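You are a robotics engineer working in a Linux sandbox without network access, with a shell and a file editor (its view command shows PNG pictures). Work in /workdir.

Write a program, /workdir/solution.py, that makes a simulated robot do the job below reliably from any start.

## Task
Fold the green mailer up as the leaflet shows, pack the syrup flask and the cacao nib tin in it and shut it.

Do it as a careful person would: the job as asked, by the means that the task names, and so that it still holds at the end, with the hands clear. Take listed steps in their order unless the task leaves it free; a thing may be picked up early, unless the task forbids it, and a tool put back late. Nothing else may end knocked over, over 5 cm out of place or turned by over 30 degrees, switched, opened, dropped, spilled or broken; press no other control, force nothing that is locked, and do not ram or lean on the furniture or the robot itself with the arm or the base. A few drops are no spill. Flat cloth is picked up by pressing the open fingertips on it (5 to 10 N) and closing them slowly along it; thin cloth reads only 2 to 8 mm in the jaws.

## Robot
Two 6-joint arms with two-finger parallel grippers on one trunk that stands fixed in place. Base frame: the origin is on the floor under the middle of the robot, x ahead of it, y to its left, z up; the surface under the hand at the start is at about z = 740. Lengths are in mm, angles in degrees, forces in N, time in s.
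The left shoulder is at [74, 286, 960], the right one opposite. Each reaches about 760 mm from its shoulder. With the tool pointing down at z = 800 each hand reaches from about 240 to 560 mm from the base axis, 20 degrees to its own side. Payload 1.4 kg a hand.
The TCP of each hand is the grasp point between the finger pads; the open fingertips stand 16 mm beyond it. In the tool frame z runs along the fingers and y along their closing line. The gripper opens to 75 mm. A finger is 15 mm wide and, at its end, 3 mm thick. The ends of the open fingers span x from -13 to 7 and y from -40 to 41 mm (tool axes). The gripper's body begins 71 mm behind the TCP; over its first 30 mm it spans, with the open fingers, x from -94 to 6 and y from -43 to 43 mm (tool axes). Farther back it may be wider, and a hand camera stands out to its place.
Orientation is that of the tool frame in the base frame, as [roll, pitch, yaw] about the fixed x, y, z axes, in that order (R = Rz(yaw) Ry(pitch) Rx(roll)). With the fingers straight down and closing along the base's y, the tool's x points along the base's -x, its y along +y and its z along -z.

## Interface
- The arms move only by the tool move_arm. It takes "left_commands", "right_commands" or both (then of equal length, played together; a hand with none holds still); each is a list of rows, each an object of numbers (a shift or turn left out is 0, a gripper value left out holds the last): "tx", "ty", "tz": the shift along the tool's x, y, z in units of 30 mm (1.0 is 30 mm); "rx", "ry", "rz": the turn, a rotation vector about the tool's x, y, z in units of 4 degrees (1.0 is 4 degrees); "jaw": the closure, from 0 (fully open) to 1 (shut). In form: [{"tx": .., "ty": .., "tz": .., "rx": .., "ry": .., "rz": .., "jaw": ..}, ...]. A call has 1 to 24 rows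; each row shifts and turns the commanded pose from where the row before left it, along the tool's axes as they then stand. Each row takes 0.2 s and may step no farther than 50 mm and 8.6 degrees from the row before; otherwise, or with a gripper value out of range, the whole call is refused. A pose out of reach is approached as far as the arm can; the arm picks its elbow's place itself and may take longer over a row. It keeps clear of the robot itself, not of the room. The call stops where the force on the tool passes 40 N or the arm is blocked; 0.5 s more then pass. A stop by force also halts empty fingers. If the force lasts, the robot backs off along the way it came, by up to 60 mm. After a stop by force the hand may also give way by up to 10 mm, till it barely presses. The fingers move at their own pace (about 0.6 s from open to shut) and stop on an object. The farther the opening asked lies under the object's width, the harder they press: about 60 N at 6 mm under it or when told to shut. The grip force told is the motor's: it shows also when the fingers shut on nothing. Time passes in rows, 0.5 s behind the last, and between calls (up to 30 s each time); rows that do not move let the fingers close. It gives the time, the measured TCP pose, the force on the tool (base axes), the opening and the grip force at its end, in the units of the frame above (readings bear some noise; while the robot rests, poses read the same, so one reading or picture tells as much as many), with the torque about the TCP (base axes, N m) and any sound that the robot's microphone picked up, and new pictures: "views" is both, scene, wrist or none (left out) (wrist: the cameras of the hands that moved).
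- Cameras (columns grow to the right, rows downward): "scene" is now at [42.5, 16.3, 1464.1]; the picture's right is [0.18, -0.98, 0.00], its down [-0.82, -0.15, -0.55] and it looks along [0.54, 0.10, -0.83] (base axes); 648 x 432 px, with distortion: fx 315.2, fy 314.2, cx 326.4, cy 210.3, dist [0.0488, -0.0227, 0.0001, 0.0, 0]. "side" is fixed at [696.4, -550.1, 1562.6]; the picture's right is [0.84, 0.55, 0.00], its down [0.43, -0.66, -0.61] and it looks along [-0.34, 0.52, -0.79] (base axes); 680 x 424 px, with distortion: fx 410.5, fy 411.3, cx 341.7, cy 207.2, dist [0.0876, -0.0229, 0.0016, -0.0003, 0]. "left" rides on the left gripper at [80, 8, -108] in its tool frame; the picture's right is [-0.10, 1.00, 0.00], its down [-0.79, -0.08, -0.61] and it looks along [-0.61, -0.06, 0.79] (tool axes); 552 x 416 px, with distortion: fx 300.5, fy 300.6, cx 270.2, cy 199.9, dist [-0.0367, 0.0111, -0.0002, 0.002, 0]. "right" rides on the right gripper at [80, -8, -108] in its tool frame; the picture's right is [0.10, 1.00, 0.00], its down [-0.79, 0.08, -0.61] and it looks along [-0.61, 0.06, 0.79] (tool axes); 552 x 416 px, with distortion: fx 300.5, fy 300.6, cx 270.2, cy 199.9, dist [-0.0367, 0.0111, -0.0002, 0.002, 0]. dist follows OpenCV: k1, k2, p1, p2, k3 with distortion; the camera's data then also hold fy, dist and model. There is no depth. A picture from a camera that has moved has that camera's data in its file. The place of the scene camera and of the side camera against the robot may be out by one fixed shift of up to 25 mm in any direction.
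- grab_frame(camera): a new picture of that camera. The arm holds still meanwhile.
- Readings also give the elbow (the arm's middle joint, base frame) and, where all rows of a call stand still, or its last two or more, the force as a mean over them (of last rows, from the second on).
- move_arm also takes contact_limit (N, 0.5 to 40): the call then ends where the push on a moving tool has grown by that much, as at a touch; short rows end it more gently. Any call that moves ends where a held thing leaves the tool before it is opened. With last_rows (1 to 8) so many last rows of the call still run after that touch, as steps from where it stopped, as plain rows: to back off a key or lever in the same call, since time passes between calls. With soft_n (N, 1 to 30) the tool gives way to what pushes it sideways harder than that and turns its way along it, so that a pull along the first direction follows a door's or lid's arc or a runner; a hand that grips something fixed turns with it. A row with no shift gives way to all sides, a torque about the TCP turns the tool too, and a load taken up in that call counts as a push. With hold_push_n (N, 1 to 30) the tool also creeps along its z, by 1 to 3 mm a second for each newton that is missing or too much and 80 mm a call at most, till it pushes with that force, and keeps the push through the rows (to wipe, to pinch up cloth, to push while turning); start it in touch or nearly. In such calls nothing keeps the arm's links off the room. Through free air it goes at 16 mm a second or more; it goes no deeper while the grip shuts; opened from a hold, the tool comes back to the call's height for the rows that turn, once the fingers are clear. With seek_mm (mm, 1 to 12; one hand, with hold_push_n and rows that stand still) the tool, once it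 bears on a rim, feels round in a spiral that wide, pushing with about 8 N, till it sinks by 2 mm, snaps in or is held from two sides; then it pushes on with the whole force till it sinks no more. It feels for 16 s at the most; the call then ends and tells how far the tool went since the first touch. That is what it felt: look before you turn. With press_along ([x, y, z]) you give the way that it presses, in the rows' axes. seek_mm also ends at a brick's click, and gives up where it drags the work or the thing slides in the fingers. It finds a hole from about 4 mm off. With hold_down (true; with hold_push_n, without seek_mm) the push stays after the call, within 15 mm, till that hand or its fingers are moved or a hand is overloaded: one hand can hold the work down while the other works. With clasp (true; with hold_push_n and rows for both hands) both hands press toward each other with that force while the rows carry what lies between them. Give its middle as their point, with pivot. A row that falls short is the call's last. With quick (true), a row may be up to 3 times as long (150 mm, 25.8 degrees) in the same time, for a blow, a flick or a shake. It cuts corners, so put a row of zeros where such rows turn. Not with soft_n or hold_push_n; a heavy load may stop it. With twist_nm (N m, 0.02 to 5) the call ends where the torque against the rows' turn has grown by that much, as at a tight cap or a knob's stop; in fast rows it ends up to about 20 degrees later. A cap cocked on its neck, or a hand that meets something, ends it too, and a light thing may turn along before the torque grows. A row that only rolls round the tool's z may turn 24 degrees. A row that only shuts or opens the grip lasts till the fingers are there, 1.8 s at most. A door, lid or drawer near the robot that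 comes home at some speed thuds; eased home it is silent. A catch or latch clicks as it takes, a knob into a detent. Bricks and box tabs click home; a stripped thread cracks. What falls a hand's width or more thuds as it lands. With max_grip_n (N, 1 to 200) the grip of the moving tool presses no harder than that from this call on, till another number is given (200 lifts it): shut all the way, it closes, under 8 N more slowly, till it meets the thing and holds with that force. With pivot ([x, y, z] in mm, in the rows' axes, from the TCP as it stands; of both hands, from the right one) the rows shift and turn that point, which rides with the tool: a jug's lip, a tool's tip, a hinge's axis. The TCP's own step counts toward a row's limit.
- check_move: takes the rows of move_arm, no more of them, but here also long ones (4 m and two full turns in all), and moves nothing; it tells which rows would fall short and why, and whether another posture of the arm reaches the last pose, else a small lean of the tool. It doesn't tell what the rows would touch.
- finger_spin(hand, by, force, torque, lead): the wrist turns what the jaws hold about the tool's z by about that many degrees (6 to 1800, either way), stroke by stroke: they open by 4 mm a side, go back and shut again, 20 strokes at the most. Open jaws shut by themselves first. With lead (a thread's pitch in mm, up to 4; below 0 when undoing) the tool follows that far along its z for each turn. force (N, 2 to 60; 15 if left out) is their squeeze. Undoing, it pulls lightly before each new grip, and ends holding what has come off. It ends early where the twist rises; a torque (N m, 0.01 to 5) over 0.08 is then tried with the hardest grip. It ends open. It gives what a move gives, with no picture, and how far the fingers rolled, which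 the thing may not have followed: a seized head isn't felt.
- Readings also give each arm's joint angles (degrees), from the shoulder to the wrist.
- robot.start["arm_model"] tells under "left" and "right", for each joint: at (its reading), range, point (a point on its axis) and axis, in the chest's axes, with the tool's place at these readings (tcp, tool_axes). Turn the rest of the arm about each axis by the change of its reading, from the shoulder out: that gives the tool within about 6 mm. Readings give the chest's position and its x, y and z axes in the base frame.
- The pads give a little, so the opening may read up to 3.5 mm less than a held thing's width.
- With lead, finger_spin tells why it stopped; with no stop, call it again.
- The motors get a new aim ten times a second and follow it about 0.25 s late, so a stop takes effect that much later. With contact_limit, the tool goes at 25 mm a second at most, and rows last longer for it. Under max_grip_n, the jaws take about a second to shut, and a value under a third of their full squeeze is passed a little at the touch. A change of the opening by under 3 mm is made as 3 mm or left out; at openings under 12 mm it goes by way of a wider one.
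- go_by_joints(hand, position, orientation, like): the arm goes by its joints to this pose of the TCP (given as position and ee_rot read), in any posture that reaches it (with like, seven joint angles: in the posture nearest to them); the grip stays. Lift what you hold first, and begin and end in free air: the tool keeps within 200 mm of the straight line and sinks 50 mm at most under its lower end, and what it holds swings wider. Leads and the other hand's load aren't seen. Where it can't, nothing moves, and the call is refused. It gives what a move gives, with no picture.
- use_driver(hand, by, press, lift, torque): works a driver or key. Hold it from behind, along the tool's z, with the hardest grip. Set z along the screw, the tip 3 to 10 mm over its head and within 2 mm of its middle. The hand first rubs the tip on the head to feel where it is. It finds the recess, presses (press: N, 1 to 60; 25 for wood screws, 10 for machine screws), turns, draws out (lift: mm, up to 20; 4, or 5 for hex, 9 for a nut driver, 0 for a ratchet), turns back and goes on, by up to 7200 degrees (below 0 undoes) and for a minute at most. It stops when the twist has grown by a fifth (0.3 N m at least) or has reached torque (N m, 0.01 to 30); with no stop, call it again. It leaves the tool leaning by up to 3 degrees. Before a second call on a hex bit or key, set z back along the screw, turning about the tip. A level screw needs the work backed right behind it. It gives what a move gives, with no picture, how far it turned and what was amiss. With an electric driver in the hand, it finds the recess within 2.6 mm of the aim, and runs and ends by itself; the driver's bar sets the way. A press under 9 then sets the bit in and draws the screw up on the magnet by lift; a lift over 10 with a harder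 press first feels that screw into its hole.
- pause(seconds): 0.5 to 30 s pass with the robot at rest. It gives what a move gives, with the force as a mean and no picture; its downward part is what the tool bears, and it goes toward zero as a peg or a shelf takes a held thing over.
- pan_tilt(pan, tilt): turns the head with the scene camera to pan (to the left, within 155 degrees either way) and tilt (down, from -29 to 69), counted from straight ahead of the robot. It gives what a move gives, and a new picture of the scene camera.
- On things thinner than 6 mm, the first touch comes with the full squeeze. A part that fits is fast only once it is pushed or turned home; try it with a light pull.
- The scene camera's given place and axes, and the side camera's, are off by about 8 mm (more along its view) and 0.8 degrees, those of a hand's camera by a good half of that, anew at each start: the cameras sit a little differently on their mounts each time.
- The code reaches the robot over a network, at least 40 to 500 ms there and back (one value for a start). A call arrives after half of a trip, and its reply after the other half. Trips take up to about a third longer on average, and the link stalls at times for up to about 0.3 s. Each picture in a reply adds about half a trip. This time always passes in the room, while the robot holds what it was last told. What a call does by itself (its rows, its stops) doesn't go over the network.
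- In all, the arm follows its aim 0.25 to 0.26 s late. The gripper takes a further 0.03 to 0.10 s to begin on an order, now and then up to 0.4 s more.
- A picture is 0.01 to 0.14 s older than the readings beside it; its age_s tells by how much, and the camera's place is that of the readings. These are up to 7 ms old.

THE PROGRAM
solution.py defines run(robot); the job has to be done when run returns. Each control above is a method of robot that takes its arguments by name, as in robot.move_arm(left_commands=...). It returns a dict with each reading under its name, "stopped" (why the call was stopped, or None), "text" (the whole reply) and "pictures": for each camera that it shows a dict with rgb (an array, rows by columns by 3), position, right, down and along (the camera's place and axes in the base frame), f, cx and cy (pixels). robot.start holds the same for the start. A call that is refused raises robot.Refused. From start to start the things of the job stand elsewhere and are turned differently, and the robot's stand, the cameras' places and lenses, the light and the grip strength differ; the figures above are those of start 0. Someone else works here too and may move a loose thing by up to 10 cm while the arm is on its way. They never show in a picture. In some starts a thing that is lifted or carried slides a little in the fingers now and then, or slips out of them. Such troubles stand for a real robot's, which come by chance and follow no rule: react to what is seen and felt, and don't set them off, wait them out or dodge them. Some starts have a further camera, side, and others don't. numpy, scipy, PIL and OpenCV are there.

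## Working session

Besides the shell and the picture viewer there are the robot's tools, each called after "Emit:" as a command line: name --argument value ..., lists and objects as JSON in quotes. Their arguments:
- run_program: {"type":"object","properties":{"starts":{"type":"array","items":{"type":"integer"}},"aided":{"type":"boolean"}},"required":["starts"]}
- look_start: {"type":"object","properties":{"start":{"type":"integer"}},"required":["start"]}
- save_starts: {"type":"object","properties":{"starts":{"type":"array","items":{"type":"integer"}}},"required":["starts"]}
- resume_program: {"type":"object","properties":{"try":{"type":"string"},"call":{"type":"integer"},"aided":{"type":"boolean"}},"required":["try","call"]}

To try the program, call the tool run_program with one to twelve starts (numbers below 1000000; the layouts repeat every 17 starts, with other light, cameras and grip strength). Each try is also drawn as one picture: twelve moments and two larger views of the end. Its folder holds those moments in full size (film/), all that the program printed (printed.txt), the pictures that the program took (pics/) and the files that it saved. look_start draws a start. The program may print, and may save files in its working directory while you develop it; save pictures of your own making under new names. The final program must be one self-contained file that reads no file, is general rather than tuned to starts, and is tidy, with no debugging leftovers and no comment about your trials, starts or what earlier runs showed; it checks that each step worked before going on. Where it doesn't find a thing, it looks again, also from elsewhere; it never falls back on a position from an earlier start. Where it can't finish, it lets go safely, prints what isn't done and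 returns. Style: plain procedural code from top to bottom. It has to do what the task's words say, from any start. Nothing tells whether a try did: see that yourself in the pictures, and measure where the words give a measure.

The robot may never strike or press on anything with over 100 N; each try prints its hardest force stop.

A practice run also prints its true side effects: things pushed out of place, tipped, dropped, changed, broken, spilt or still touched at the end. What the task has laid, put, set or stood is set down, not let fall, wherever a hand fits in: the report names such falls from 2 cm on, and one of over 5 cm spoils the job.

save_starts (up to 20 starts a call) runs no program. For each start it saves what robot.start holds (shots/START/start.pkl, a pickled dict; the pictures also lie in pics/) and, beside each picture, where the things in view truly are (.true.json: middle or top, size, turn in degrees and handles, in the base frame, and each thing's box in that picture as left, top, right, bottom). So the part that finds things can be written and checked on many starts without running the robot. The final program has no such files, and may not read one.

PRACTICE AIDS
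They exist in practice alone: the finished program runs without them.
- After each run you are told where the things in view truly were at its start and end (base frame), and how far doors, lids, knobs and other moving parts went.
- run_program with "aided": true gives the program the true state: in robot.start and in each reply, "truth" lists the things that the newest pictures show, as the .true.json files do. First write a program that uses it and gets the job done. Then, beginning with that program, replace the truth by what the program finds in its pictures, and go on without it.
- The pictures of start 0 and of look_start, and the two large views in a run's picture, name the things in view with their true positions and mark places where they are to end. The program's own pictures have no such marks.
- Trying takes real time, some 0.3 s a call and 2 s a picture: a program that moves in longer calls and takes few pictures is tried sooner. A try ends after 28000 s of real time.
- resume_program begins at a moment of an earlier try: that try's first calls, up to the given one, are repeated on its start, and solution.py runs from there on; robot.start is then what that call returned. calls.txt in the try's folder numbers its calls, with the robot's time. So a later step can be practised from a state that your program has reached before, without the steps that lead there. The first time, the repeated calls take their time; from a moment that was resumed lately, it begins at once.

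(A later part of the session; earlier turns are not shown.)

```bash
cd /workdir; sed -n 1,330p job.py
```

```text
# ---------------------------------------------------------------- looking

# how far ahead the folding needs the table; a blank that lies farther out shows more of it to be free
ROOM = 612


def parking(hand, wide=False):
    """Where a hand hides nothing of the mailer, or with wide nothing of the table."""
    return spot((vec(230, 500 * side(hand), 950) if wide else vec(290, 340 * side(hand), 935), DOWN))


def parked(hand, wide=False):
    return norm(S['aim'][hand].p - parking(hand, wide).p) < 1


def park(*hands, wide=False):
    away = [h for h in hands if not parked(h, wide)]
    if away:
        move({h: parking(h, wide) for h in away})
    for h in hands:
        reseat(h)


def scene_view():
    view = view_of(S['robot'].grab_frame(camera='scene')['pictures']['scene'], S['eye'])
    return view._replace(known=view.known * S['plain'])


def wrist_view(hand):
    picture = S['robot'].grab_frame(camera=hand)['pictures'][hand]
    return view_of(picture, compose(tip(hand), mount(hand, S['arm'][hand])))


def set_place(place):
    S['place'], S['box'] = vec(*place), box_frame(place)


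def view_from(hand, x, y):
    go(hand, spot((vec(x, y * side(hand), 950), DOWN)))
    view = wrist_view(hand)
    park(hand, wide=True)
    return view


def survey(*free, scan=()):
    """Find the mailer anew, with the angles of the named creases: from the head, else from a free hand."""
    for hand in [None, None] + list(HANDS) * all(map(parked, HANDS)):
        view = view_from(hand, 280, 110) if hand else scene_view()
        if S['packed']:
            cv2.fillConvexPoly(view.known, np.int32(block(view, vec(130, 76, 46), S['place'])), 0)
        fits = [fit_mailer(view, S['place'], S['folds'], free, scan)]
        if fits[0][2] > .05:
            guess = search_mailer(view, S['place'], S['folds'], range(-40, 41, 8))
            fits.append(fit_mailer(view, guess, S['folds'], free, scan))
        place, folds, amiss = min(fits, key=lambda fit: fit[2])
        if amiss < .2:
            set_place(place)
            S['folds'] = folds
            return folds
    raise Setback('the mailer is not seen as expected')


def find_blank():
    """Turn the head till the flat blank is in view; gives the picture and the blank's rough place."""
    for pan, tilt in ((0, 62), (25, 62), (-25, 62), (0, 45)):
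        picture = S['robot'].pan_tilt(pan=pan, tilt=tilt)['pictures']['scene']
        view = view_of(picture, camera_pose(picture))
        guess = search_mailer(view, vec(370, 0, -90), {}, range(-180, 180, 8))
        place, _, amiss = fit_mailer(view, search_mailer(view, guess, {}, range(-6, 7, 3)), {})
        if amiss < .15 and drawn(view, place, {}, (0, 0, *view.green.shape[::-1])).sum() > 3000:
            return picture, place
    raise Setback('the mailer is not found')


def measure_arms():
    """Learn the errors of both arms and of the cameras from views of the flat blank."""
    park(*HANDS, wide=True)
    picture, guess = find_blank()
    blank, views, tips = box_frame(guess), {h: [] for h in HANDS}, {h: [] for h in HANDS}
    set_place((np.clip(guess[0], 350, 385), guess[1] / 3, -90))
    for h in HANDS:
        s = side(h)
        for x, y, z, turn, gap in ((110, 0, 95, (-80, 42, 0), 75), (90, -10, 90, (-40, 25, 0), 0),
                                   (40, -10, 110, (0, 10, 0), 75), (130, -10, 70, (0, 35, 12), 0),
                                   (10, -20, 80, (45, 25, 0), 0), (50, 30, 80, (90, 20, 10), 0),
                                   (0, 20, 100, (90, 15, 25), 0), (90, 0, 70, (100, 0, 0), 0)):
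            go(h, at((-s * x, y, z), ori(h, *turn)), gap=gap, rest=1, views='wrist')
            tips[h] += fingertips(h, S['reply'])
            fit = fit_flat(S['reply']['pictures'][h], compose(invert(blank), compose(tip(h), mount(h, S['arm'][h]))))
            if fit:
                views[h].append(dict(fit, q=ik(h, reading(h))[0]))
        park(h, wide=True)
    last, place = find_blank()
    if min(len(v) for v in views.values()) < 5 or norm(place - guess) > 3:
        return False
    calibrate(views, tips, S['robot'].start['pictures'], guess, vec(20, 20, 2))
    set_place(S['place'])
    S['aim'] = {h: spot(corrected(h, S['command'][h])) for h in HANDS}
    fit = fit_flat(last, compose(invert(blank), camera_pose(last)), 2)
    if not fit:
        return False
    S['eye'] = compose(S['box'], fit['pose'])
    view = view_of(last, S['eye'])
    own = cv2.dilate(drawn(view, S['place'], {}, (0, 0, *view.green.shape[::-1])), np.ones((9, 9), np.uint8))
    S['plain'] = np.float32(cv2.dilate(np.uint8((view.green > .4) & (own < .1)), np.ones((5, 5), np.uint8)) == 0)
    S['limit'] = max(ROOM, (OUTLINE @ S['box'][1][0, :2]).max() + S['place'][0] + 8)
    return True


def locate(name):
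    """An item's place on the table: from the head, else from the hands."""
    park(*HANDS, wide=True)
    place = find_item(scene_view(), name)
    for h in HANDS:
        for x, y in ((280, 480), (420, 450), (400, 270), (280, 250)):
            if place is None:
                place = find_item(view_from(h, x, y), name)
    if place is None:
        raise Setback('the ' + name + ' is not found')
    return place


# ---------------------------------------------------------------- making room

def from_shoulder(hand, p):
    return vec(p[0] - 60, p[1] - 300 * side(hand))


def stretched(hand, p, push=(0, 0, 0)):
    """Fingers down on a point, leaning toward their shoulder as far as the reach needs."""
    way = from_shoulder(hand, p)
    lean = np.clip((norm(way) - 380) / 4.5, 0, 45)
    return spot((p, rot(2, np.degrees(np.arctan2(way[1], way[0])) - 90) @ ori(hand, 70, 15, lean)), push)


def drag(ways, pull):
    """Press shut fingers on a thing and slide it over the table along lists of points."""
    move({h: swing(h, stretched(h, way[0] + [0, 0, 100])) for h, way in ways.items()}, gap=0)
    move({h: stretched(h, way[0] + [0, 0, 15]) for h, way in ways.items()})
    move({h: [stretched(h, way[0]), stretched(h, way[0], (0, 0, -7))] for h, way in ways.items()}, step=10)
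    if all(abs(here(h).p[2] - way[0][2]) < 9 for h, way in ways.items()):
        move({h: [stretched(h, p, vec(0, 0, -7) + pull * (q - o) / (norm(q - o) + 1))
                  for p, o, q in zip(way, way[:1] + way, way[1:] + way[-1:])] for h, way in ways.items()}, step=18)
        make_up(ways, 7, 2, (1, 1, 0))
    move({h: [stretched(h, here(h).p + [0, 0, z]) for z in (4, 110)] for h in ways})


def hand_for(place):
    return 'left' if place[1] > S['place'][1] else 'right'


def slide_item(name, place):
    """Slide an item to its hand's side of the table, clear of the mailer and within easy reach."""
    hand = hand_for(place)
    start = vec(*place[:2], TABLE + ITEMS[name][2])
    goal = vec(np.clip(place[0], 330, 440), side(hand) * np.clip(side(hand) * place[1], 425, 500), start[2])
    while abs(local((goal, DOWN))[0][0]) < 325 and abs(goal[1]) < 560:
        goal[1] += 10 * side(hand)
    drag({hand: list(np.linspace(start, goal, 4))}, 2.5)


def clear_item(name):
    for _ in range(4):
        place = locate(name)
        if abs(place[1]) > (390 if place[0] < 480 else 315) and norm(from_shoulder(hand_for(place), place)) < 450:
            return True
        slide_item(name, place)


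def straighten(goal, leeway):
    """Slide the mailer by its side walls, which still lie flat, to a place before the robot."""
    for k in range(4):
        park(*HANDS)
        survey()
        if (abs(S['place'] - goal) < leeway).all() and (k or not S['why']):
            return True
        frames = [box_frame(p) for p in np.linspace(S['place'], goal, 4)]
        drag({h: [p + R @ vec(-side(h) * 150, 0, CARD) for p, R in frames] for h in HANDS}, 3.4)


# ---------------------------------------------------------------- front and back wall

FOLD_X, FOLD_YAW = 380, -44


def pad(hand, lean, roll=0, yaw=0):
    """A finger's flat side toward the mailer's middle, the hand leaning out to its own side."""
    s = side(hand)
    return rot(2, s * yaw) @ rot(1, -s * lean) @ rot(0, roll) @ ori(hand)


def finger(R, way, gap, x=0):
    """The tip of the finger that lies toward a direction."""
    return x, np.sign(R[:, 1] @ vec(*way)) * gap / 2, 0


def tilted(point, y, yaw, angle):
    """The mailer's pose when it is tipped back about its line y, whose middle is at a point."""
    R = rot(2, yaw) @ rot(0, -angle)
    return vec(*point) - R @ vec(0, y, 0), R


def pinches(hand, goal, **options):
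    go(hand, goal, gap=0, rest=3, max_grip_n=200, **options)
    return .8 < opening(hand) < 5


def pinch(hand, goal, **options):
    if not pinches(hand, goal, **options):
        raise Setback('the ' + hand + ' hand missed the card')


def scoop(hand):
    """Get a fingertip under the flat side wall: lift its edge by friction, which leaves it ajar, then slide in."""
    s = -side(hand)

    def edge(lean, x, z, inward=0, up=0):
        R = pad(hand, lean, 5, 10)
        return at((s * x, -5, z), R, (-s * inward, 0, up), finger(R, (s, 0, -.5), 40, 5))

    go(hand, edge(12, 245, 110), edge(12, 244, 20), gap=40)
    for _ in range(4):
        go(hand, edge(12, 243, -2, 0, -2.5), step=5)
        z = local(here(hand))[0][2]
        go(hand, edge(12, 236, z, 2, -2.5), edge(12, 236, z, 3.5, -2.5), edge(12, 236, z, 3),
           edge(12, 235, z + 16, 3, 1), step=4)
        go(hand, edge(12, 235, z + 16), edge(12, 250, z + 18), edge(30, 246, z + 10), edge(30, 244, z + 1, 0, -2.5),
           step=12)
        go(hand, edge(30, 236, z + 1, 3.5, -2.5), edge(55, 235, z + 2, 3.5, -2), edge(55, 221, z + 2, 2.5, -1), step=5)
        if abs(local(here(hand))[0][0]) < 228:
            return go(hand, edge(55, 215, z + 2, 2.5, -1))
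        go(hand, edge(55, 252, z + 8), edge(12, 250, 20), step=12)
    raise Setback('the ' + hand + ' finger did not get under the side wall')


def lift_blank():
    """The right hand takes the blank by a side wall and stands it up, and the left takes its front wall."""
    def weight(z, push=0):
        return at((0, 0, z), ori('left', 90, 25), (0, 0, -push))

    def lining(share):
        return panel('right lining', {'right wall': 9 - 4 * share, 'right top': 9 - 9 * share,
                                      'right lining': 9 - 9 * share})

    go('left', weight(110), weight(40), gap=66)
    go('left', weight(8), weight(5, 14), step=20)
    scoop('right')
    aslant = rot(2, max(-30, -115 - S['place'][2])) @ ori('right', 0, 90)
    edge = compose(S['box'], compose(lining(0), (vec(206, 10, CARD / 2), aslant)))
    go('right', spot(edge, point=finger(edge[1], (0, 0, -1), 40)), step=10)
    pinch('right', spot(edge), step=7)
    grip = compose(invert(compose(S['box'], lining(0))), tip('right'))
    start, yaw = compose(S['box'], (vec(0, 297.3, 0), DOWN))[0], S['place'][2]
    poses = [tilted(start + (vec(545, 0, TABLE) - start) * f, 297.3, yaw + (-100 - yaw) * f, angle)
             for angle, f in ((8, 0), (16, 0), (24, .2), (32, .5), (40, .8), (48, 1))]
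    sagged = compose(poses[-1], (vec(0, 0, -9), np.eye(3)))
    go('left', weight(8), weight(150), wall_spot(sagged, -100, 10), gap=75)
    S['box'] = poses[-1]  # dev
    go('right', *[spot(compose(compose(pose, lining(min(1, .3 * k))), grip)) for k, pose in enumerate(poses, 1)],
       step=25)
    for depth in (17, 12, 7, 2):
        go('left', wall_spot(sagged, depth, 10), step=20, gap=75)
        if pinches('left', wall_spot(poses[-1], depth, 10), step=3):
            break
    else:
        raise Setback('the left hand missed the front wall')
    held = S['aim']['right']
    go('right', held, gap=40, rest=2)
    go('right', shifted(held, -70 * held.R[:, 2]), spot((vec(280, -380, 940), DOWN)))


def wall_spot(pose, depth, lean):
    """Where the left hand pinches the front wall, with its tips so far past the wall's crease."""
    return spot(compose(pose, (vec(-35, depth - 56.5, CARD / 2), rot(0, 90) @ ori('left', 90, lean))))


def about(held, line, push, moment):
    """The same grip, pressing a crease (a point of it and its direction) on the table and bending it."""
    return spot((line[0], held.R), (0, 0, -push), held.R.T @ (line[0] - held.p), -moment * line[1])


def fold_back_wall():
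    """With the lid on the table, the base is tipped over it, well past upright as the card springs back."""
    def hang(angle, push=0, moment=0, x=FOLD_X, y=0, z=0, yaw=FOLD_YAW):
        pose = tilted((x, y, TABLE + z), 56.5, yaw, angle)
        S['box'] = pose; S['folds'] = {'back': angle - np.degrees(np.arcsin(z / 241))}  # dev
        return about(wall_spot(pose, 10, 10), (pose[0] + pose[1] @ [-35, 56.5, 0], pose[1][:, 0]), push, moment)

    go('left', hang(55, 1, 100, 370, 8, 150, -96), hang(62, 1, 150, 375, 0, 100, -70), hang(70, 2, 200, z=55),
       step=25)
    go('left', hang(80, 3, 300, z=20), hang(90, 9, 380), hang(136, 12, 570), step=15)
    go('left', hang(90, 7, 240), hang(56, 1), step=15)
    go('left', hang(56), gap=10, rest=1)


def fold_front_wall():
    """The hand takes the front wall short of its crease, lays the base down and bends the wall over it."""
    def bend(point, yaw, tilt, angle, push, moment):
        pose = tilted(point, -56.5, yaw, tilt)
        S['box'] = pose; S['folds'] = {'back': 55, 'front': angle - tilt}  # dev
        held = wall_spot(compose(pose, panel('front', {'front': angle - tilt})), -32, 25)
        return about(held, (point + pose[1] @ [-35, 0, CARD / 2], pose[1][:, 0]), push, moment)

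    def crease(tilt):
        p, R = tilted((FOLD_X, 0, TABLE), 56.5, FOLD_YAW, tilt)
        return p - 56.5 * R[:, 1]

    held = wall_spot(tilted((FOLD_X, 0, TABLE), 56.5, FOLD_YAW, 56), -32, 25)
    go('left', held, step=15)
    pinch('left', held)
    low = vec(FOLD_X - 12, 0, TABLE)
    go('left', bend(crease(35) + [6, 0, 0], FOLD_YAW, 35, 66, 1, 130),
       bend((crease(12) + low) / 2 + [6, 0, 12], FOLD_YAW, 12, 76, 2, 260), bend(low, FOLD_YAW, 0, 85, 6, 360),
       step=20)
    go('left', bend(low, FOLD_YAW, 0, 136, 9, 570), step=15)
    go('left', bend(low, FOLD_YAW, 0, 90, 4, 240), bend(low, FOLD_YAW, 0, 80, 2, 170),
       bend(vec(319, 0, TABLE), -90, 0, 80, 2, 170), step=20)
    held = slack(S['aim']['left'])
    go('left', held, gap=75, rest=2)
    go('left', shifted(held, [0, 0, 70]))


def raise_end_walls():
    if not straighten((min(360, S['limit'] - 303), 0, -85), (14, 25, 5)):
        return False
    lift_blank()
    fold_back_wall()
    fold_front_wall()
```

```bash
cd /workdir; sed -n 331,660p job.py
```

```text
    set_place((368, 5, -90))
    S['folds'] = {'front': 71, 'back': 56}
    park(*HANDS)
    folds = survey('front', 'back')
    return folds['front'] > 52 and folds['back'] > 42


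# ---------------------------------------------------------------- ears and side walls

ENDS = {'back': 1, 'front': -1}
HOME = vec(372, 0, -90)


def fetch_mailer():
    """The left hand takes the front wall and brings the mailer back; where that wall leans too near the robot,
    it slides the mailer by its base."""
    def on_wall(place, out=0):
        wall = compose(box_frame(place), panel('front', {'front': max(66, S['folds']['front'])}))
        return wall_spot(wall, -32 - out, 35)

    places = np.linspace(S['place'], HOME, 4)
    set_place(HOME)
    if S['folds']['front'] < 80 and places[0, 0] < 350:
        drag({'left': [vec(x, y, TABLE + CARD) for x, y, _ in places]}, 2.8)
    else:
        go('left', *swing('left', on_wall(places[0], 90)), gap=50)
        go('left', on_wall(places[0]), step=15)
        pinch('left', on_wall(places[0]))
        near('left', *map(on_wall, places), step=15, tolerance=5, mask=(1, 1, 0))
        go('left', S['aim']['left'], gap=40, rest=2)
        go('left', on_wall(HOME, 90))
    park('left')


def survey_at_home(*free, scan=()):
    """A survey that first fetches the mailer back if it has strayed."""
    survey(*free, scan=scan)
    for _ in range(3):
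        if (abs(S['place'] - HOME - [9, 0, 0]) > (27, 25, 6)).any():
            fetch_mailer()
            survey(*free, scan=scan)
    return S['folds']


def holder(hand, z, push=0):
    """Two fingertips on the base, near the hand's own side."""
    x, out, back = (46, 18, 12) if hand == 'left' else (38, 12, 18)
    s, R = side(hand), ori(hand, 0, out, back)
    return at((-s * (x + z * out / 150), -3 - z * back / 110, z), R, (0, 0, -push), finger(R, (-s, 0, -.5), 30))


def hold(hand):
    go(hand, holder(hand, 150), holder(hand, 40), gap=30)
    go(hand, holder(hand, 8), holder(hand, 3, 18), step=15)
    if local(here(hand))[0][2] > 16:
        raise Setback('the ' + hand + ' hand did not get down to the base')


def unhold(hand):
    go(hand, holder(hand, 8), holder(hand, 150))


def sweep_ear(hand, end):
    """Shut fingers push an ear in from outside and nearly flat against its wall, so that it stays square."""
    s, t, name = -side(hand), ENDS[end], f'{hand} {end} ear'
    R = rot(2, -s * 14) @ ori(hand, -66, 43) if t > 0 else rot(2, s * 6) @ ori(hand, -82, 43)
    wall, ear = S['folds'][end], S['folds'].get(name, 0)

    def on_ear(angle, push):
        folds = {name: angle, end: np.interp(angle, [0, 20, 50, 115], [wall + 5, wall / 2 + 46, wall / 2 + 50, 60])}
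        if ear > 45:
            folds[end] = 60
        S['folds'].update(folds)  # dev
        return at(on(name, folds, (s * 124, t * 83, -3)), R, push * panel(name, folds)[1][:, 2])

    if ear > 45:
        go(hand, at((s * 170, t * 40, 80), R), at((s * 125, t * 45, 42), R), gap=0)
        go(hand, on_ear(80, 1), step=12)
    else:
        go(hand, at((s * 190, t * 60, 90), R), at((s * 185, t * 95, 60), R), at((s * 165, t * 103, 27), R),
           at((s * 126, t * 103, 27), R), gap=0)
        go(hand, on_ear(0, 1), on_ear(20, 2.4), on_ear(45, 2.4), on_ear(70, 2.4), on_ear(95, 2.3), step=12)
    near(hand, on_ear(115, 2.2), on_ear(140, 2), on_ear(166, 2), step=12, mask=(1, 1, 0), tolerance=5, tries=1)
    go(hand, on_ear(125, 1), on_ear(90, 0), at((s * 140, t * 40, 45), R), at((s * 200, t * 20, 80), R), step=20)
    S['folds'].update({name: 80, end: 55})


def fold_ears(hand):
    ears = [f'{hand} {end} ear' for end in ENDS]
    survey_at_home(*ENDS, scan=ears)
    hold(other(hand))
    for _ in range(3):
        for end, ear in zip(ENDS, ears):
            if S['folds'][ear] < 70:
                sweep_ear(hand, end)
        folds = survey(*ENDS, scan=ears)
        if min(folds[ear] for ear in ears) >= 70:
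            break
    unhold(other(hand))
    park(*HANDS)
    return min(folds[ear] for ear in ears) > 62


def on_door(hand, angle, r, lean, push):
    """The lower fingertip under a side wall that stands at an angle."""
    s, c, n = -side(hand), np.cos(np.radians(angle)), np.sin(np.radians(angle))
    R = rot(0, angle / 10) @ pad(hand, lean)
    S['folds'][hand + ' wall'] = angle  # dev
    return at((s * (93.2 + r * c + 1.4 * n), -5, 1.4 + r * n - 1.4 * c), R, (-s * push * n, 0, push * c),
              finger(R, (s, 0, -.5), 75, 5))


def raise_door(hand, *further):
    """Swing a side wall up while its lining is still straight."""
    if S['folds'].get(hand + ' wall', 0) < 20:
        scoop(hand)
    else:
        go(hand, at((-side(hand) * 260, -14, 110), pad(hand, 45)), wrapping(hand, 66, 245, 30, gap=20), gap=20)
    go(hand, on_door(hand, 20, 85, 60, 1), step=12, gap=75, gradual=True)
    near(hand, on_door(hand, 35, 72, 60, 2), *(on_door(hand, *k) for k in further), step=12, mask=(1, 0, 0),
         tolerance=4, tries=1)


def crease_right_wall():
    """Bend the right wall far over, so that it stands high enough to clear the ears when the end walls rise."""
    survey_at_home(*ENDS, scan=['right wall'])
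    hold('left')
    raise_door('right', (60, 64, 55, 2.5), (90, 62, 40, 2.5), (122, 62, 35, 3.8))
    go('right', *(on_door('right', *k) for k in ((90, 64, 40, 2), (60, 68, 50, 0), (45, 76, 55, 0), (45, 175, 55, 0))),
       step=20)
    S['folds'].update({'right wall': 62, 'back': 46, 'front': 55})
    unhold('left')
    park(*HANDS)
    return survey(*ENDS, 'right front ear', 'right back ear', scan=['right wall'])['right wall'] > 52


def draw_wall(end):
    """The edge of a finger presses on a left ear's top and draws it inward, which lifts its wall."""
    t, R = ENDS[end], ori('left', -90, 47)
    y = np.clip(abs(on('left ' + end + ' ear', S['folds'], (-138, t * 111, 0))[1]), 46, 64)

    def on_top(y, z, down=0, inward=0):
        return at((-74, t * y, z), R, (0, -t * inward, -down), finger(R, (0, t, 0), 24, -5))

    go('left', on_top(y, 100), gap=24)
    go('left', on_top(y, 78), on_top(y, 70, 4), step=8)
    S['folds'][end] = 80  # dev
    go('left', on_top(42, 68, 5, .5), on_top(26, 66, 5, .5), step=8)
    S['folds'][end] = 68
    go('left', *(shifted(here('left'), [0, 0, z]) for z in (8, 34)), step=12)


def rail(hand, x, z, down=0, inward=0, y=0, yaw=-90, roll=0):
    """The slanted edges of the fingers laid level across a side of the mailer."""
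    s = -side(hand)
    return at((s * x, y, z), rot(0, roll) @ ori(hand, yaw, 47), (-s * inward, 0, -down), (-5, 0, 0))


def lift_rails():
    x, y, z = local(here('left'))[0]
    go('left', rail('left', -x, z + 3, 2, y=y), step=6)
    go('left', rail('left', -x, 100, y=y), rail('left', 120, 125, yaw=-60), step=20)


def stand_end_walls():
    """Both left fingers press on the tops of the left ears and close till both end walls are nearly upright:
    any farther, and a lining lands on them; less far, and it lands on the ears. The lower finger raises its wall
    the more, so a roll of the hand evens them out."""
    y = S['rail'] - 3
    go('left', rail('left', 120, 125, yaw=-60), rail('left', 72, 98, y=y), gap=75)
    for k in range(3):
        go('left', *(rail('left', 72, z, down, y=y, roll=2.5) for z, down in ((82, 0), (75, 0), (70, 8))), step=6)
        miss = local(here('left'))[0][1] - S['rail']
        if abs(miss) < 2.6 or k == 2:
            break
        y -= .8 * miss
    go('left', rail('left', 72, 70, 17, y=y, roll=2.5), step=6, rest=1)
    S['folds'].update(front=82, back=80)
    gap, rise = 46, -1.2
    for k in range(7):
        x, z = np.interp(gap, [20, 50], [69, 72]), np.interp(gap, [20, 50], [58.5, 66])
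        goal = rail('left', x, z, 17, 1.5, y - .4 * (rise + 1.2), roll=np.clip(-57 * rise / (gap + 6), -11, 11))
        go('left', goal, step=.8, gap=gap, gradual=True, rest=1)
        folds = survey(scan=ENDS)
        back, front = (folds[end] - S['upright'] for end in ENDS)
        if max(abs(back), abs(front)) < 1.8 or back < -18 or front < -13:
            break
        gap = np.clip(gap + max(-8 if k else -11, .95 * (front + back)), 19, 50)
        rise = np.clip(rise + .6 * (front - back), -7, 7)
    if max(abs(back), abs(front)) > 2.7:
        lift_rails()
        S['rail'] = np.clip(S['rail'] + np.clip(.5 * (front - back), -4, 4), -3, 11)
        raise Setback('the end walls do not stand upright')


def wrapping(hand, lean, x, z, inward=0, down=0, gap=58):
    s, R = -side(hand), rot(0, 20) @ pad(hand, lean)
    return at((s * x, -14, z), R, (-s * inward, 0, -down), finger(R, (s, 0, -.5), gap))


def astride(hand, z, down=0, x=90):
    return at((-side(hand) * x, -8, z), rot(0, 19) @ pad(hand, 0), (0, 0, -down))


def wall_names(hand):
    return [hand + part for part in (' wall', ' top', ' lining')]


def rolled(hand):
    """A side wall stays upright only with its tabs in their slots."""
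    survey(scan=wall_names(hand))
    if S['folds'][hand + ' wall'] > 80:
        S['folds'].update(dict.fromkeys(wall_names(hand), 90))
    return S['folds'][hand + ' wall'] > 80


def wrap(hand):
    """One finger stands the side wall up while the other rolls its lining over the ears; then they squeeze it."""
    G = lambda *f: S['folds'].update(zip(wall_names(hand), f), **{hand + ' front ear': 90, hand + ' back ear': 90})  # dev
    G(85, 0, 0)  # dev
    go(hand, wrapping(hand, 66, 170, 40), wrapping(hand, 62, 125, 50, 1), step=15, gap=58, gradual=True)
    G(90, 45, 10)  # dev
    near(hand, wrapping(hand, 52, 99, 54, 2.5, 1.5), step=12, mask=(1, 0, 1))
    G(90, 97, 25)  # dev
    go(hand, wrapping(hand, 25, 98, 56, 2, 3), wrapping(hand, 0, 98, 55, 0, 4), step=12)
    if local(here(hand))[0][2] > 64:
        S['upright'] -= 1
        raise Setback('the ' + hand + ' lining has caught on an end wall')
    G(90, 90, 68)  # dev
    go(hand, wrapping(hand, 0, 97, 35, 0, 4, 46), wrapping(hand, 0, 96, 13, 0, 3, 35), step=6, gap=35, gradual=True)
    near(hand, wrapping(hand, 0, 96, 13, 0, 1, 35), mask=(0, 1, 1), tries=2)
    held = slack(shifted(S['aim'][hand], 5 * side(hand) * S['box'][1][:, 0]))._replace(point=np.zeros(3))
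    S['folds'].update(dict.fromkeys(wall_names(hand) + [hand + ' front ear', hand + ' back ear'], 90))
    go(hand, held, gap=0, gradual=True, step=4, max_grip_n=200, rest=4)


def clear_of_wall(hand):
    return at((-side(hand) * 150, -10, 130), ori(hand, -30, 35))


def sink_tabs(hand):
    """Squeezed, the tabs are over their slots: the fingers press down and ease off till the lining slides."""
    held = S['aim'][hand]
    for _ in range(2):
        if opening(hand) > 10.5:
            go(hand, held, gap=0, rest=6)
    if opening(hand) > 13:
        go(hand, held, gap=50, rest=2)
        raise Setback('the ' + hand + ' wall does not close')
    held = held._replace(push=vec(0, 0, -21, 0, 0, 0))
    go(hand, held, step=8)
    for grip in (13, 9, 6):
        go(hand, held, gap=0, max_grip_n=grip, rest=4)
    go(hand, astride(hand, 15), gap=30, max_grip_n=200, rest=2)
    go(hand, astride(hand, 110), clear_of_wall(hand))


def seat_wall(hand):
    """Press on a rolled wall's top, which clicks its tabs home."""
    def on_top(z, down=0):
        return rail(hand, 66, z, down, y=-3, yaw=-86)

    go(hand, clear_of_wall(hand), on_top(100), gap=0)
    go(hand, on_top(78), on_top(72, 24), step=8, rest=1)
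    go(hand, on_top(76), on_top(100), clear_of_wall(hand))


def roll_wall(hand):
    """Roll a side wall over and lock it, till both its tabs have clicked."""
    clicks, stays = S['clicks'], False
    for _ in range(3):
        if stays:
            go(hand, astride(hand, 110), astride(hand, 13), gap=36)
            go(hand, astride(hand, 13), gap=0, max_grip_n=200, rest=4)
        else:
            go(hand, wrapping(hand, 55, 250, 110, gap=20), wrapping(hand, 66, 235, 32, gap=20), gap=20)
            wrap(hand)
        sink_tabs(hand)
        stays = rolled(hand)
        if stays:
            seat_wall(hand)
            if S['clicks'] >= clicks + 2:
                break
    return stays


def close_right_wall():
    ears = [f'left {end} ear' for end in ENDS]
    folds = survey_at_home(*ears, scan=[*ENDS, *wall_names('right')])
    if folds['right wall'] > 80:
        seat_wall('right')
        park('right')
        return rolled('right')
    splayed = [end for end, ear in zip(ENDS, ears) if folds[ear] < 80]
    if splayed or min(folds[end] for end in ENDS) < 62:
        hold('right')
        for end in splayed:
            sweep_ear('left', end)
            survey(*ears, scan=ENDS)
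        go('left', rail('left', 120, 125, yaw=-60))
        for end in ENDS:
            if S['folds'][end] < 62:
                draw_wall(end)
        unhold('right')
        go('right', wrapping('right', 20, 130, 175), wrapping('right', 45, 215, 165))
        survey(scan=ENDS)
    stand_end_walls()
    done = roll_wall('right')
    go('left', rail('left', 68, 62, 6, 2), rail('left', 56, 64, 4, 2), step=6)
    go('left', rail('left', 60, 100), rail('left', 150, 130, yaw=-40))
    park(*HANDS)
    return done


def close_left_wall():
    survey_at_home(*ENDS, 'left front ear', 'left back ear', scan=wall_names('left'))
    if S['folds']['left wall'] > 80:
        seat_wall('left')
        park('left')
        return rolled('left')
    go('right', astride('right', 120), astride('right', 36), gap=44)
    go('right', astride('right', 36), gap=0, max_grip_n=200, rest=3)
    go('right', astride('right', 36, 12))
    for _ in range(3):
        if S['folds']['left wall'] > 28:
            break
        raise_door('left', (60, 64, 60, 2.5), (85, 60, 58, 2.5))
        go('left', *(on_door('left', *k) for k in ((60, 66, 58, 1), (40, 76, 60, 0), (35, 175, 60, 0))), step=20)
        survey(scan=['left wall'])
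    done = S['folds']['left wall'] > 28 and roll_wall('left')
```

```bash
cd /workdir; sed -n 661,960p job.py
```

```text
    go('right', astride('right', 36), gap=44, rest=2)
    go('right', astride('right', 125))
    park(*HANDS)
    if done:
        S['folds'].update(dict.fromkeys([*ENDS, *wall_names('left')], 90))
    return done


# ---------------------------------------------------------------- packing

def in_mailer(name):
    """Whether an item's colour shows inside the mailer."""
    view = scene_view()
    inside = np.zeros(view.green.shape, np.uint8)
    cv2.fillConvexPoly(inside, np.int32(block(view, vec(165, 105, 50), S['place'])), 1)
    seen = cv2.findNonZero(cv2.morphologyEx(item_mask(view, name) & inside, cv2.MORPH_OPEN, np.ones((2, 2), np.uint8)))
    return seen is not None and len(seen) > .1 * cv2.contourArea(block(view, ITEMS[name], S['place']))


def pick(name):
    """Take an item across its width; gives the hand."""
    place = locate(name)
    hand = hand_for(place)
    if norm(from_shoulder(hand, place)) > 460 or abs(local(box_frame(place))[0][0]) < 230:
        slide_item(name, place)
        place = locate(name)

    def over(z):
        p = vec(*place[:2], TABLE + z)
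        turns = [rot(2, place[2] + k) @ ori(hand, 90, 15) for k in (0, 180)]
        return spot((p, min(turns, key=lambda R: abs(ik(hand, (vec(*p[:2], TABLE), R))[0][5] + 20))))

    go(hand, *swing(hand, over(110)), over(55), gap=75)
    seen = find_item(wrist_view(hand), name)
    if seen is None or norm(seen[:2] - place[:2]) > 22 or abs((seen[2] - place[2] + 90) % 180 - 90) > 10:
        raise Setback('the ' + name + ' is not where it was')
    place[:2] += .65 * (seen[:2] - place[:2])
    near(hand, over(35), over(8), step=15, tolerance=2, mask=(1, 1, 0))
    if here(hand).p[2] > TABLE + 17:
        raise Setback('the fingers did not get down beside the ' + name)
    go(hand, S['aim'][hand], gap=0, max_grip_n=25, rest=5)
    if not 46 < opening(hand) < 57:
        raise Setback('the ' + name + ' is not in the fingers')
    return hand


def pack(name):
    survey_at_home()
    if name in S['packed'] and in_mailer(name):
        return True
    hand = pick(name)
    origin, height = S['aim'][hand], here(hand).p[2] - TABLE
    floor = CARD + sum(ITEMS[below][2] for below in S['packed'] if below != name)

    def inside(z, down=0, x=0):
        return at((-side(hand) * x, 5 - z * .14, height + floor + z + 3), ori(hand, 90, 15, 8), (0, 0, -down))

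    S['packed'] = list(dict.fromkeys(S['packed'] + [name]))
    try:
        go(hand, shifted(origin, [0, 0, 45]))
        go(hand, *swing(hand, inside(45 - floor, 0, 210)))
        survey()
        go(hand, inside(96 - floor, 0, 180), inside(96 - floor))
        bias = near(hand, inside(15), tolerance=3, step=20, mask=(1, 1, 0))
        go(hand, shifted(inside(-1, 2), bias), step=8)
        if lag(hand, inside(0))[2] < -20 or opening(hand) < 40:
            raise Setback('the ' + name + ' did not get down into the mailer')
    except Setback:
        if opening(hand) > 40:
            go(hand, shifted(S['aim'][hand], [0, 0, TABLE + 115 - S['aim'][hand].p[2]]))
            go(hand, *swing(hand, shifted(origin, [0, 0, 100])), shifted(origin, [0, 0, 25]))
            go(hand, origin, step=8)
        raise
    go(hand, slack(S['aim'][hand]), gap=60, rest=3)
    go(hand, inside(100 - floor), inside(130 - floor, 0, 215))
    park(hand)
    return in_mailer(name)


# ---------------------------------------------------------------- the lid

WINGS = 'left wing', 'right wing'


def crease_wings():
    """Both hands pinch the wings and bend them forward, in turn far past square."""
    def on_wing(hand, angle, out=0):
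        grip = vec(-side(hand) * (118 + out), 183.6 + out * .7, CARD / 2), rot(0, -90) @ ori(hand, 90, 52)
        S['folds'][hand + ' wing'] = angle  # dev
        return at(*compose(panel(hand + ' wing', {'back': 90, hand + ' wing': angle}), grip))

    angles = {h: S['folds'][h + ' wing'] for h in HANDS}
    go_both(lambda h: swing(h, on_wing(h, angles[h], 54)), gap=50)
    go_both(lambda h: on_wing(h, angles[h]), step=20)
    go_both(lambda h: on_wing(h, angles[h]), gap=0, max_grip_n=200, rest=2)
    if not all(.8 < opening(h) < 5 for h in HANDS):
        raise Setback('a wing is not in the fingers')
    set_place((385, 0, -90))
    for turns in (((25, 25), (50, 45), (82, 45), (116, 45)), ((85, 52), (60, 60), (60, 88), (60, 116)),
                  ((60, 88), (60, 60))):
        go_both(lambda h: [on_wing(h, pair[HANDS.index(h)]) for pair in turns], step=15)
    go_both(lambda h: on_wing(h, 60), gap=30, rest=1)
    go_both(lambda h: on_wing(h, 60, 44))
    S['folds'].update(dict.fromkeys(WINGS, 60))


def squeeze_wings():
    """Astride the lid, the fingers press both wings flat against it, from where they spring back to square."""
    def astride_lid(hand, x, front, gap, inward=0):
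        s = -side(hand)
        p, R = compose(panel('lid', {'back': 90}), (vec(s * x, 187.6, front), rot(0, -90) @ ori(hand, 90, 65)))
        return at(p, R, (-s * inward, 0, 0), finger(R, (0, -1, 0), gap))

    def path(*stops):
        return lambda h: [astride_lid(h, *stop) for stop in stops]

    go_both(lambda h: swing(h, astride_lid(h, 170, 70, 54)) + [astride_lid(h, 150, 38, 54)], gap=54)
    go_both(path((112, 38, 54)), step=15)
    S['folds'].update(dict.fromkeys(WINGS, 100))  # dev
    go_both(path((96, 41, 54, 2), (74, 42, 54, 4)), step=8)
    S['folds'].update(dict.fromkeys(WINGS, 172))  # dev
    go_both(path((54, 33, 40, 3), (45, 21, 24, 1.5), (41, 5, 6)), step=5, gap=0, gradual=True, max_grip_n=200, rest=2)
    S['folds'].update(dict.fromkeys(WINGS, 93))
    go_both(path((48, 25, 28), (80, 42, 54)), step=10, gap=54, gradual=True)
    go_both(path((170, 40, 54)))


def fold_wings():
    folds = survey_at_home(scan=WINGS)
    if min(folds[name] for name in WINGS) < 50:
        crease_wings()
        folds = survey(scan=WINGS)
    for _ in range(2):
        if 50 <= min(folds[name] for name in WINGS) < 88:
            squeeze_wings()
            folds = survey(scan=WINGS)
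    park(*HANDS)
    return min(folds[name] for name in WINGS) > 85


def crease_tuck():
    """The hand pinches the tuck flap and bends it forward, tipping the mailer back to have room for the turn."""
    def on_tuck(tilt, angle, out=0, back=0, down=0, moment=0):
        folds, tip_back = {'back': 90, 'lid': tilt / 10, 'tuck': angle}, rot(0, -tilt)
        grip = vec(40 + out / 2, 269.3 + out, CARD / 2), rot(0, -90) @ ori('right', 90, 28, out / 5)
        pose = compose((vec(0, 58, 0) - tip_back @ [0, 58, 0], tip_back), compose(panel('tuck', folds), grip))
        S['folds'].update(folds)  # dev
        return at(*pose, (0, back, -down), twist=(moment, 0, 0))

    angle = np.clip(survey_at_home(scan=['tuck'])['tuck'], 0, 60)
    go('right', *swing('right', on_tuck(0, angle, 55)), gap=50)
    go('right', on_tuck(0, angle), step=20)
    pinch('right', on_tuck(0, angle))
    go('right', on_tuck(12, max(20, angle), 0, .2, 5, 90), on_tuck(25, 60, 0, -.6, 4.5, 200),
       on_tuck(35, 95, 0, -.6, 4.5, 290), on_tuck(42, 119, 0, -1, 4.5, 350), step=15)
    go('right', on_tuck(32, 95, 0, -1, 3, 200), on_tuck(15, 72, 0, -.3, 3, 80), on_tuck(0, 58, 0, 0, 2), step=15)
    go('right', on_tuck(0, 58), gap=40, rest=1)
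    go('right', on_tuck(0, 58, 45), shifted(on_tuck(0, 58, 45), 130 * S['box'][1][:, 0]))
    S['folds'].update(tuck=60, lid=0)
    return survey(scan=['tuck'])['tuck'] > 48


def tuck_in():
    """One finger bends the tuck flap under, the other bears on the lid; so held, the flap is led in behind the
    front wall."""
    def on_flap(lid, tuck, turn, gap, back=0, down=0, lean=55, r=42):
        folds, R = {'back': 90, 'lid': lid, 'tuck': tuck}, rot(0, turn) @ ori('right', 90, lean)
        S['folds'].update(folds)  # dev
        return at(on('tuck', folds, (-3, 235.3 + r, 0)), R, (0, back, -down), finger(R, (0, -1, 0), gap, 5))

    def press_home():
        if lag('right', S['aim']['right'])[2] < -2.5:
            make_up(['right'], 2.5, 1, (0, 0, 1))

    ajar, tuck, axes = np.clip(S['folds']['lid'], 0, 36), np.clip(S['folds']['tuck'], 50, 85), S['box'][1]
    over = shifted(on_flap(ajar, tuck, ajar - 20, 68, r=50), [0, 0, 14])
    go('right', on_flap(ajar, tuck, 10, 68)._replace(p=over.p + axes @ [45, -20, 35]),
       shifted(over, axes @ [10, 0, 15]), over, gap=68)
    go('right', on_flap(ajar + 1, tuck + 2, ajar - 22, 68, -.3, .8, r=50),
       on_flap(ajar + 7, 88, ajar - 24, 68, .4, 2.4, r=44), step=8)
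    go('right', on_flap(ajar + 7, 113, ajar - 26, 68, .8, 3.8), step=8)
    press_home()
    wedge = on_flap(ajar + 8, 115, ajar - 26, 46, 0, 3)
    insist('right', wedge, step=8, gap=46, gradual=True, rest=1)
    press_home()
    off = axes.T @ lag('right', wedge, (0, 1, 1))
    track('right', *(shifted(on_flap(lid, 116, lid - 35, 46, -1.2, 3, 55 - lid / 4), -axes @ rot(0, lid - ajar - 8) @ off)
                     for lid in (20, 32, 44, 54, 63) if lid > ajar + 12), step=10)
    p, R = local(tip('right'))
    rear = p + R @ finger(R, (0, 1, 0), 46, 5)

    def on_lid(gap, turn, y, z, down):
        Q = rot(0, turn) @ ori('right', 90, 42)
        return at((rear[0], rear[1] + y, z), Q, (0, -.8, -down), finger(Q, (0, 1, 0), gap, 5))

    S['folds'].update(lid=70, tuck=103)  # dev
    insist('right', on_lid(53, 14, -1, rear[2] - 3, 4.5), step=6, gap=53, gradual=True)
    insist('right', on_lid(66, -8, -3, rear[2] - 8, 4.5), step=6, gap=66, gradual=True)
    S['folds'].update(lid=83, tuck=96)


def lid_from_side():
    """The lid's angle; from above, a lid that is ajar looks shut."""
    go('left', *swing('left', at((-190, 10, 130), ori('left', 90, 45))), gap=75)
    S['folds'] = folds = fit_mailer(wrist_view('left'), S['place'], S['folds'], scan=['lid', 'tuck'])[1]
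    if folds['lid'] > 62:
        folds['tuck'] = 180 - folds['lid']
    park('left')
    return folds['lid']


def shut_lid():
    def on_lid(z, down=0):
        R = rot(0, -12) @ ori('right', 90, 42)
        return at((-3, -22, z), R, (0, -.8, -down), finger(R, (0, 1, 0), 66, 5))

    if S['why']:
        survey(scan=['lid', 'tuck'])
        lid_from_side()
    if S['folds']['lid'] < 62:
        survey_at_home('tuck')
        tuck_in()
    else:
        go('right', *swing('right', on_lid(150)), on_lid(110), gap=66)
    go('right', on_lid(79, 5), on_lid(69, 12), step=8)
    S['folds'].update(lid=90, tuck=90)
    down = local(here('right'))[0][2] < 79
    go('right', on_lid(76), on_lid(150))
    park('right')
    tucked = survey('tuck')['tuck'] > 70
    return lid_from_side() > 84 and tucked and down


# ---------------------------------------------------------------- the job

def withdraw():
    """Open the fingers, draw the hands back along them and take them out of the way, the last one moved first."""
    clear = 965 if 'lid' in S['folds'] else 905
    for h in sorted(HANDS, key=lambda hand: hand not in S['moved']) * 2:
        held = spot(tip(h))
        if held.p[2] < 900 or abs(held.p[1]) < 300:
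            grips = opening(h) > .8 and S['reply'][h + '_grasp_force'] > 4
            insist(h, held, gap=min(75, opening(h) + 20) if grips else None, max_grip_n=200, rest=2)
            insist(h, shifted(held, vec(0, 0, 15) - 60 * held.R[:, 2] * [.5, 1, 1]), step=20)
            insist(h, shifted(S['aim'][h], [0, 0, max(0, clear - S['aim'][h].p[2])]))
        if not parked(h):
            insist(h, *swing(h, parking(h)))
        reseat(h)


def attempt(step, *arguments):
    """Try a step till its own check says that it is done."""
    S['why'] = ''
    for _ in range(4):
        try:
            if step(*arguments):
                return True
            S['why'] = 'its check failed'
        except Setback as setback:
            S['why'] = str(setback)
            withdraw()
    return False


STEPS = [('finding the mailer', measure_arms),
         ('making room round the flask', clear_item, 'syrup flask'),
         ('making room round the tin', clear_item, 'cacao nib tin'),
         ('raising the front and back wall', raise_end_walls),
         ('setting the mailer straight', straighten, (368, 0, -90), (14, 20, 4)),
         ('folding the left ears in', fold_ears, 'left'),
         ('folding the right ears in', fold_ears, 'right'),
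         ('creasing the right wall', crease_right_wall),
         ('rolling the right wall over', close_right_wall),
         ('rolling the left wall over', close_left_wall),
         ('packing the flask', pack, 'syrup flask'),
         ('packing the tin', pack, 'cacao nib tin'),
         ('folding the wings', fold_wings),
         ('folding the tuck flap', crease_tuck),
         ('shutting the lid', shut_lid)]


def run(robot):
    begin(robot)
    S.update(folds={}, packed=[], upright=86.7, rail=3, why='')
    S['mount'] = {h: compose(invert(reading(h)), camera_pose(robot.start['pictures'][h])) for h in HANDS}
    for k, (_, step, *arguments) in enumerate(STEPS):
        if not attempt(step, *arguments):
            withdraw()
            print('Not done:', ', '.join(what for what, *_ in STEPS[k:]) + '.', S['why'])
            return
    print('The mailer is folded, packed and shut.')
```

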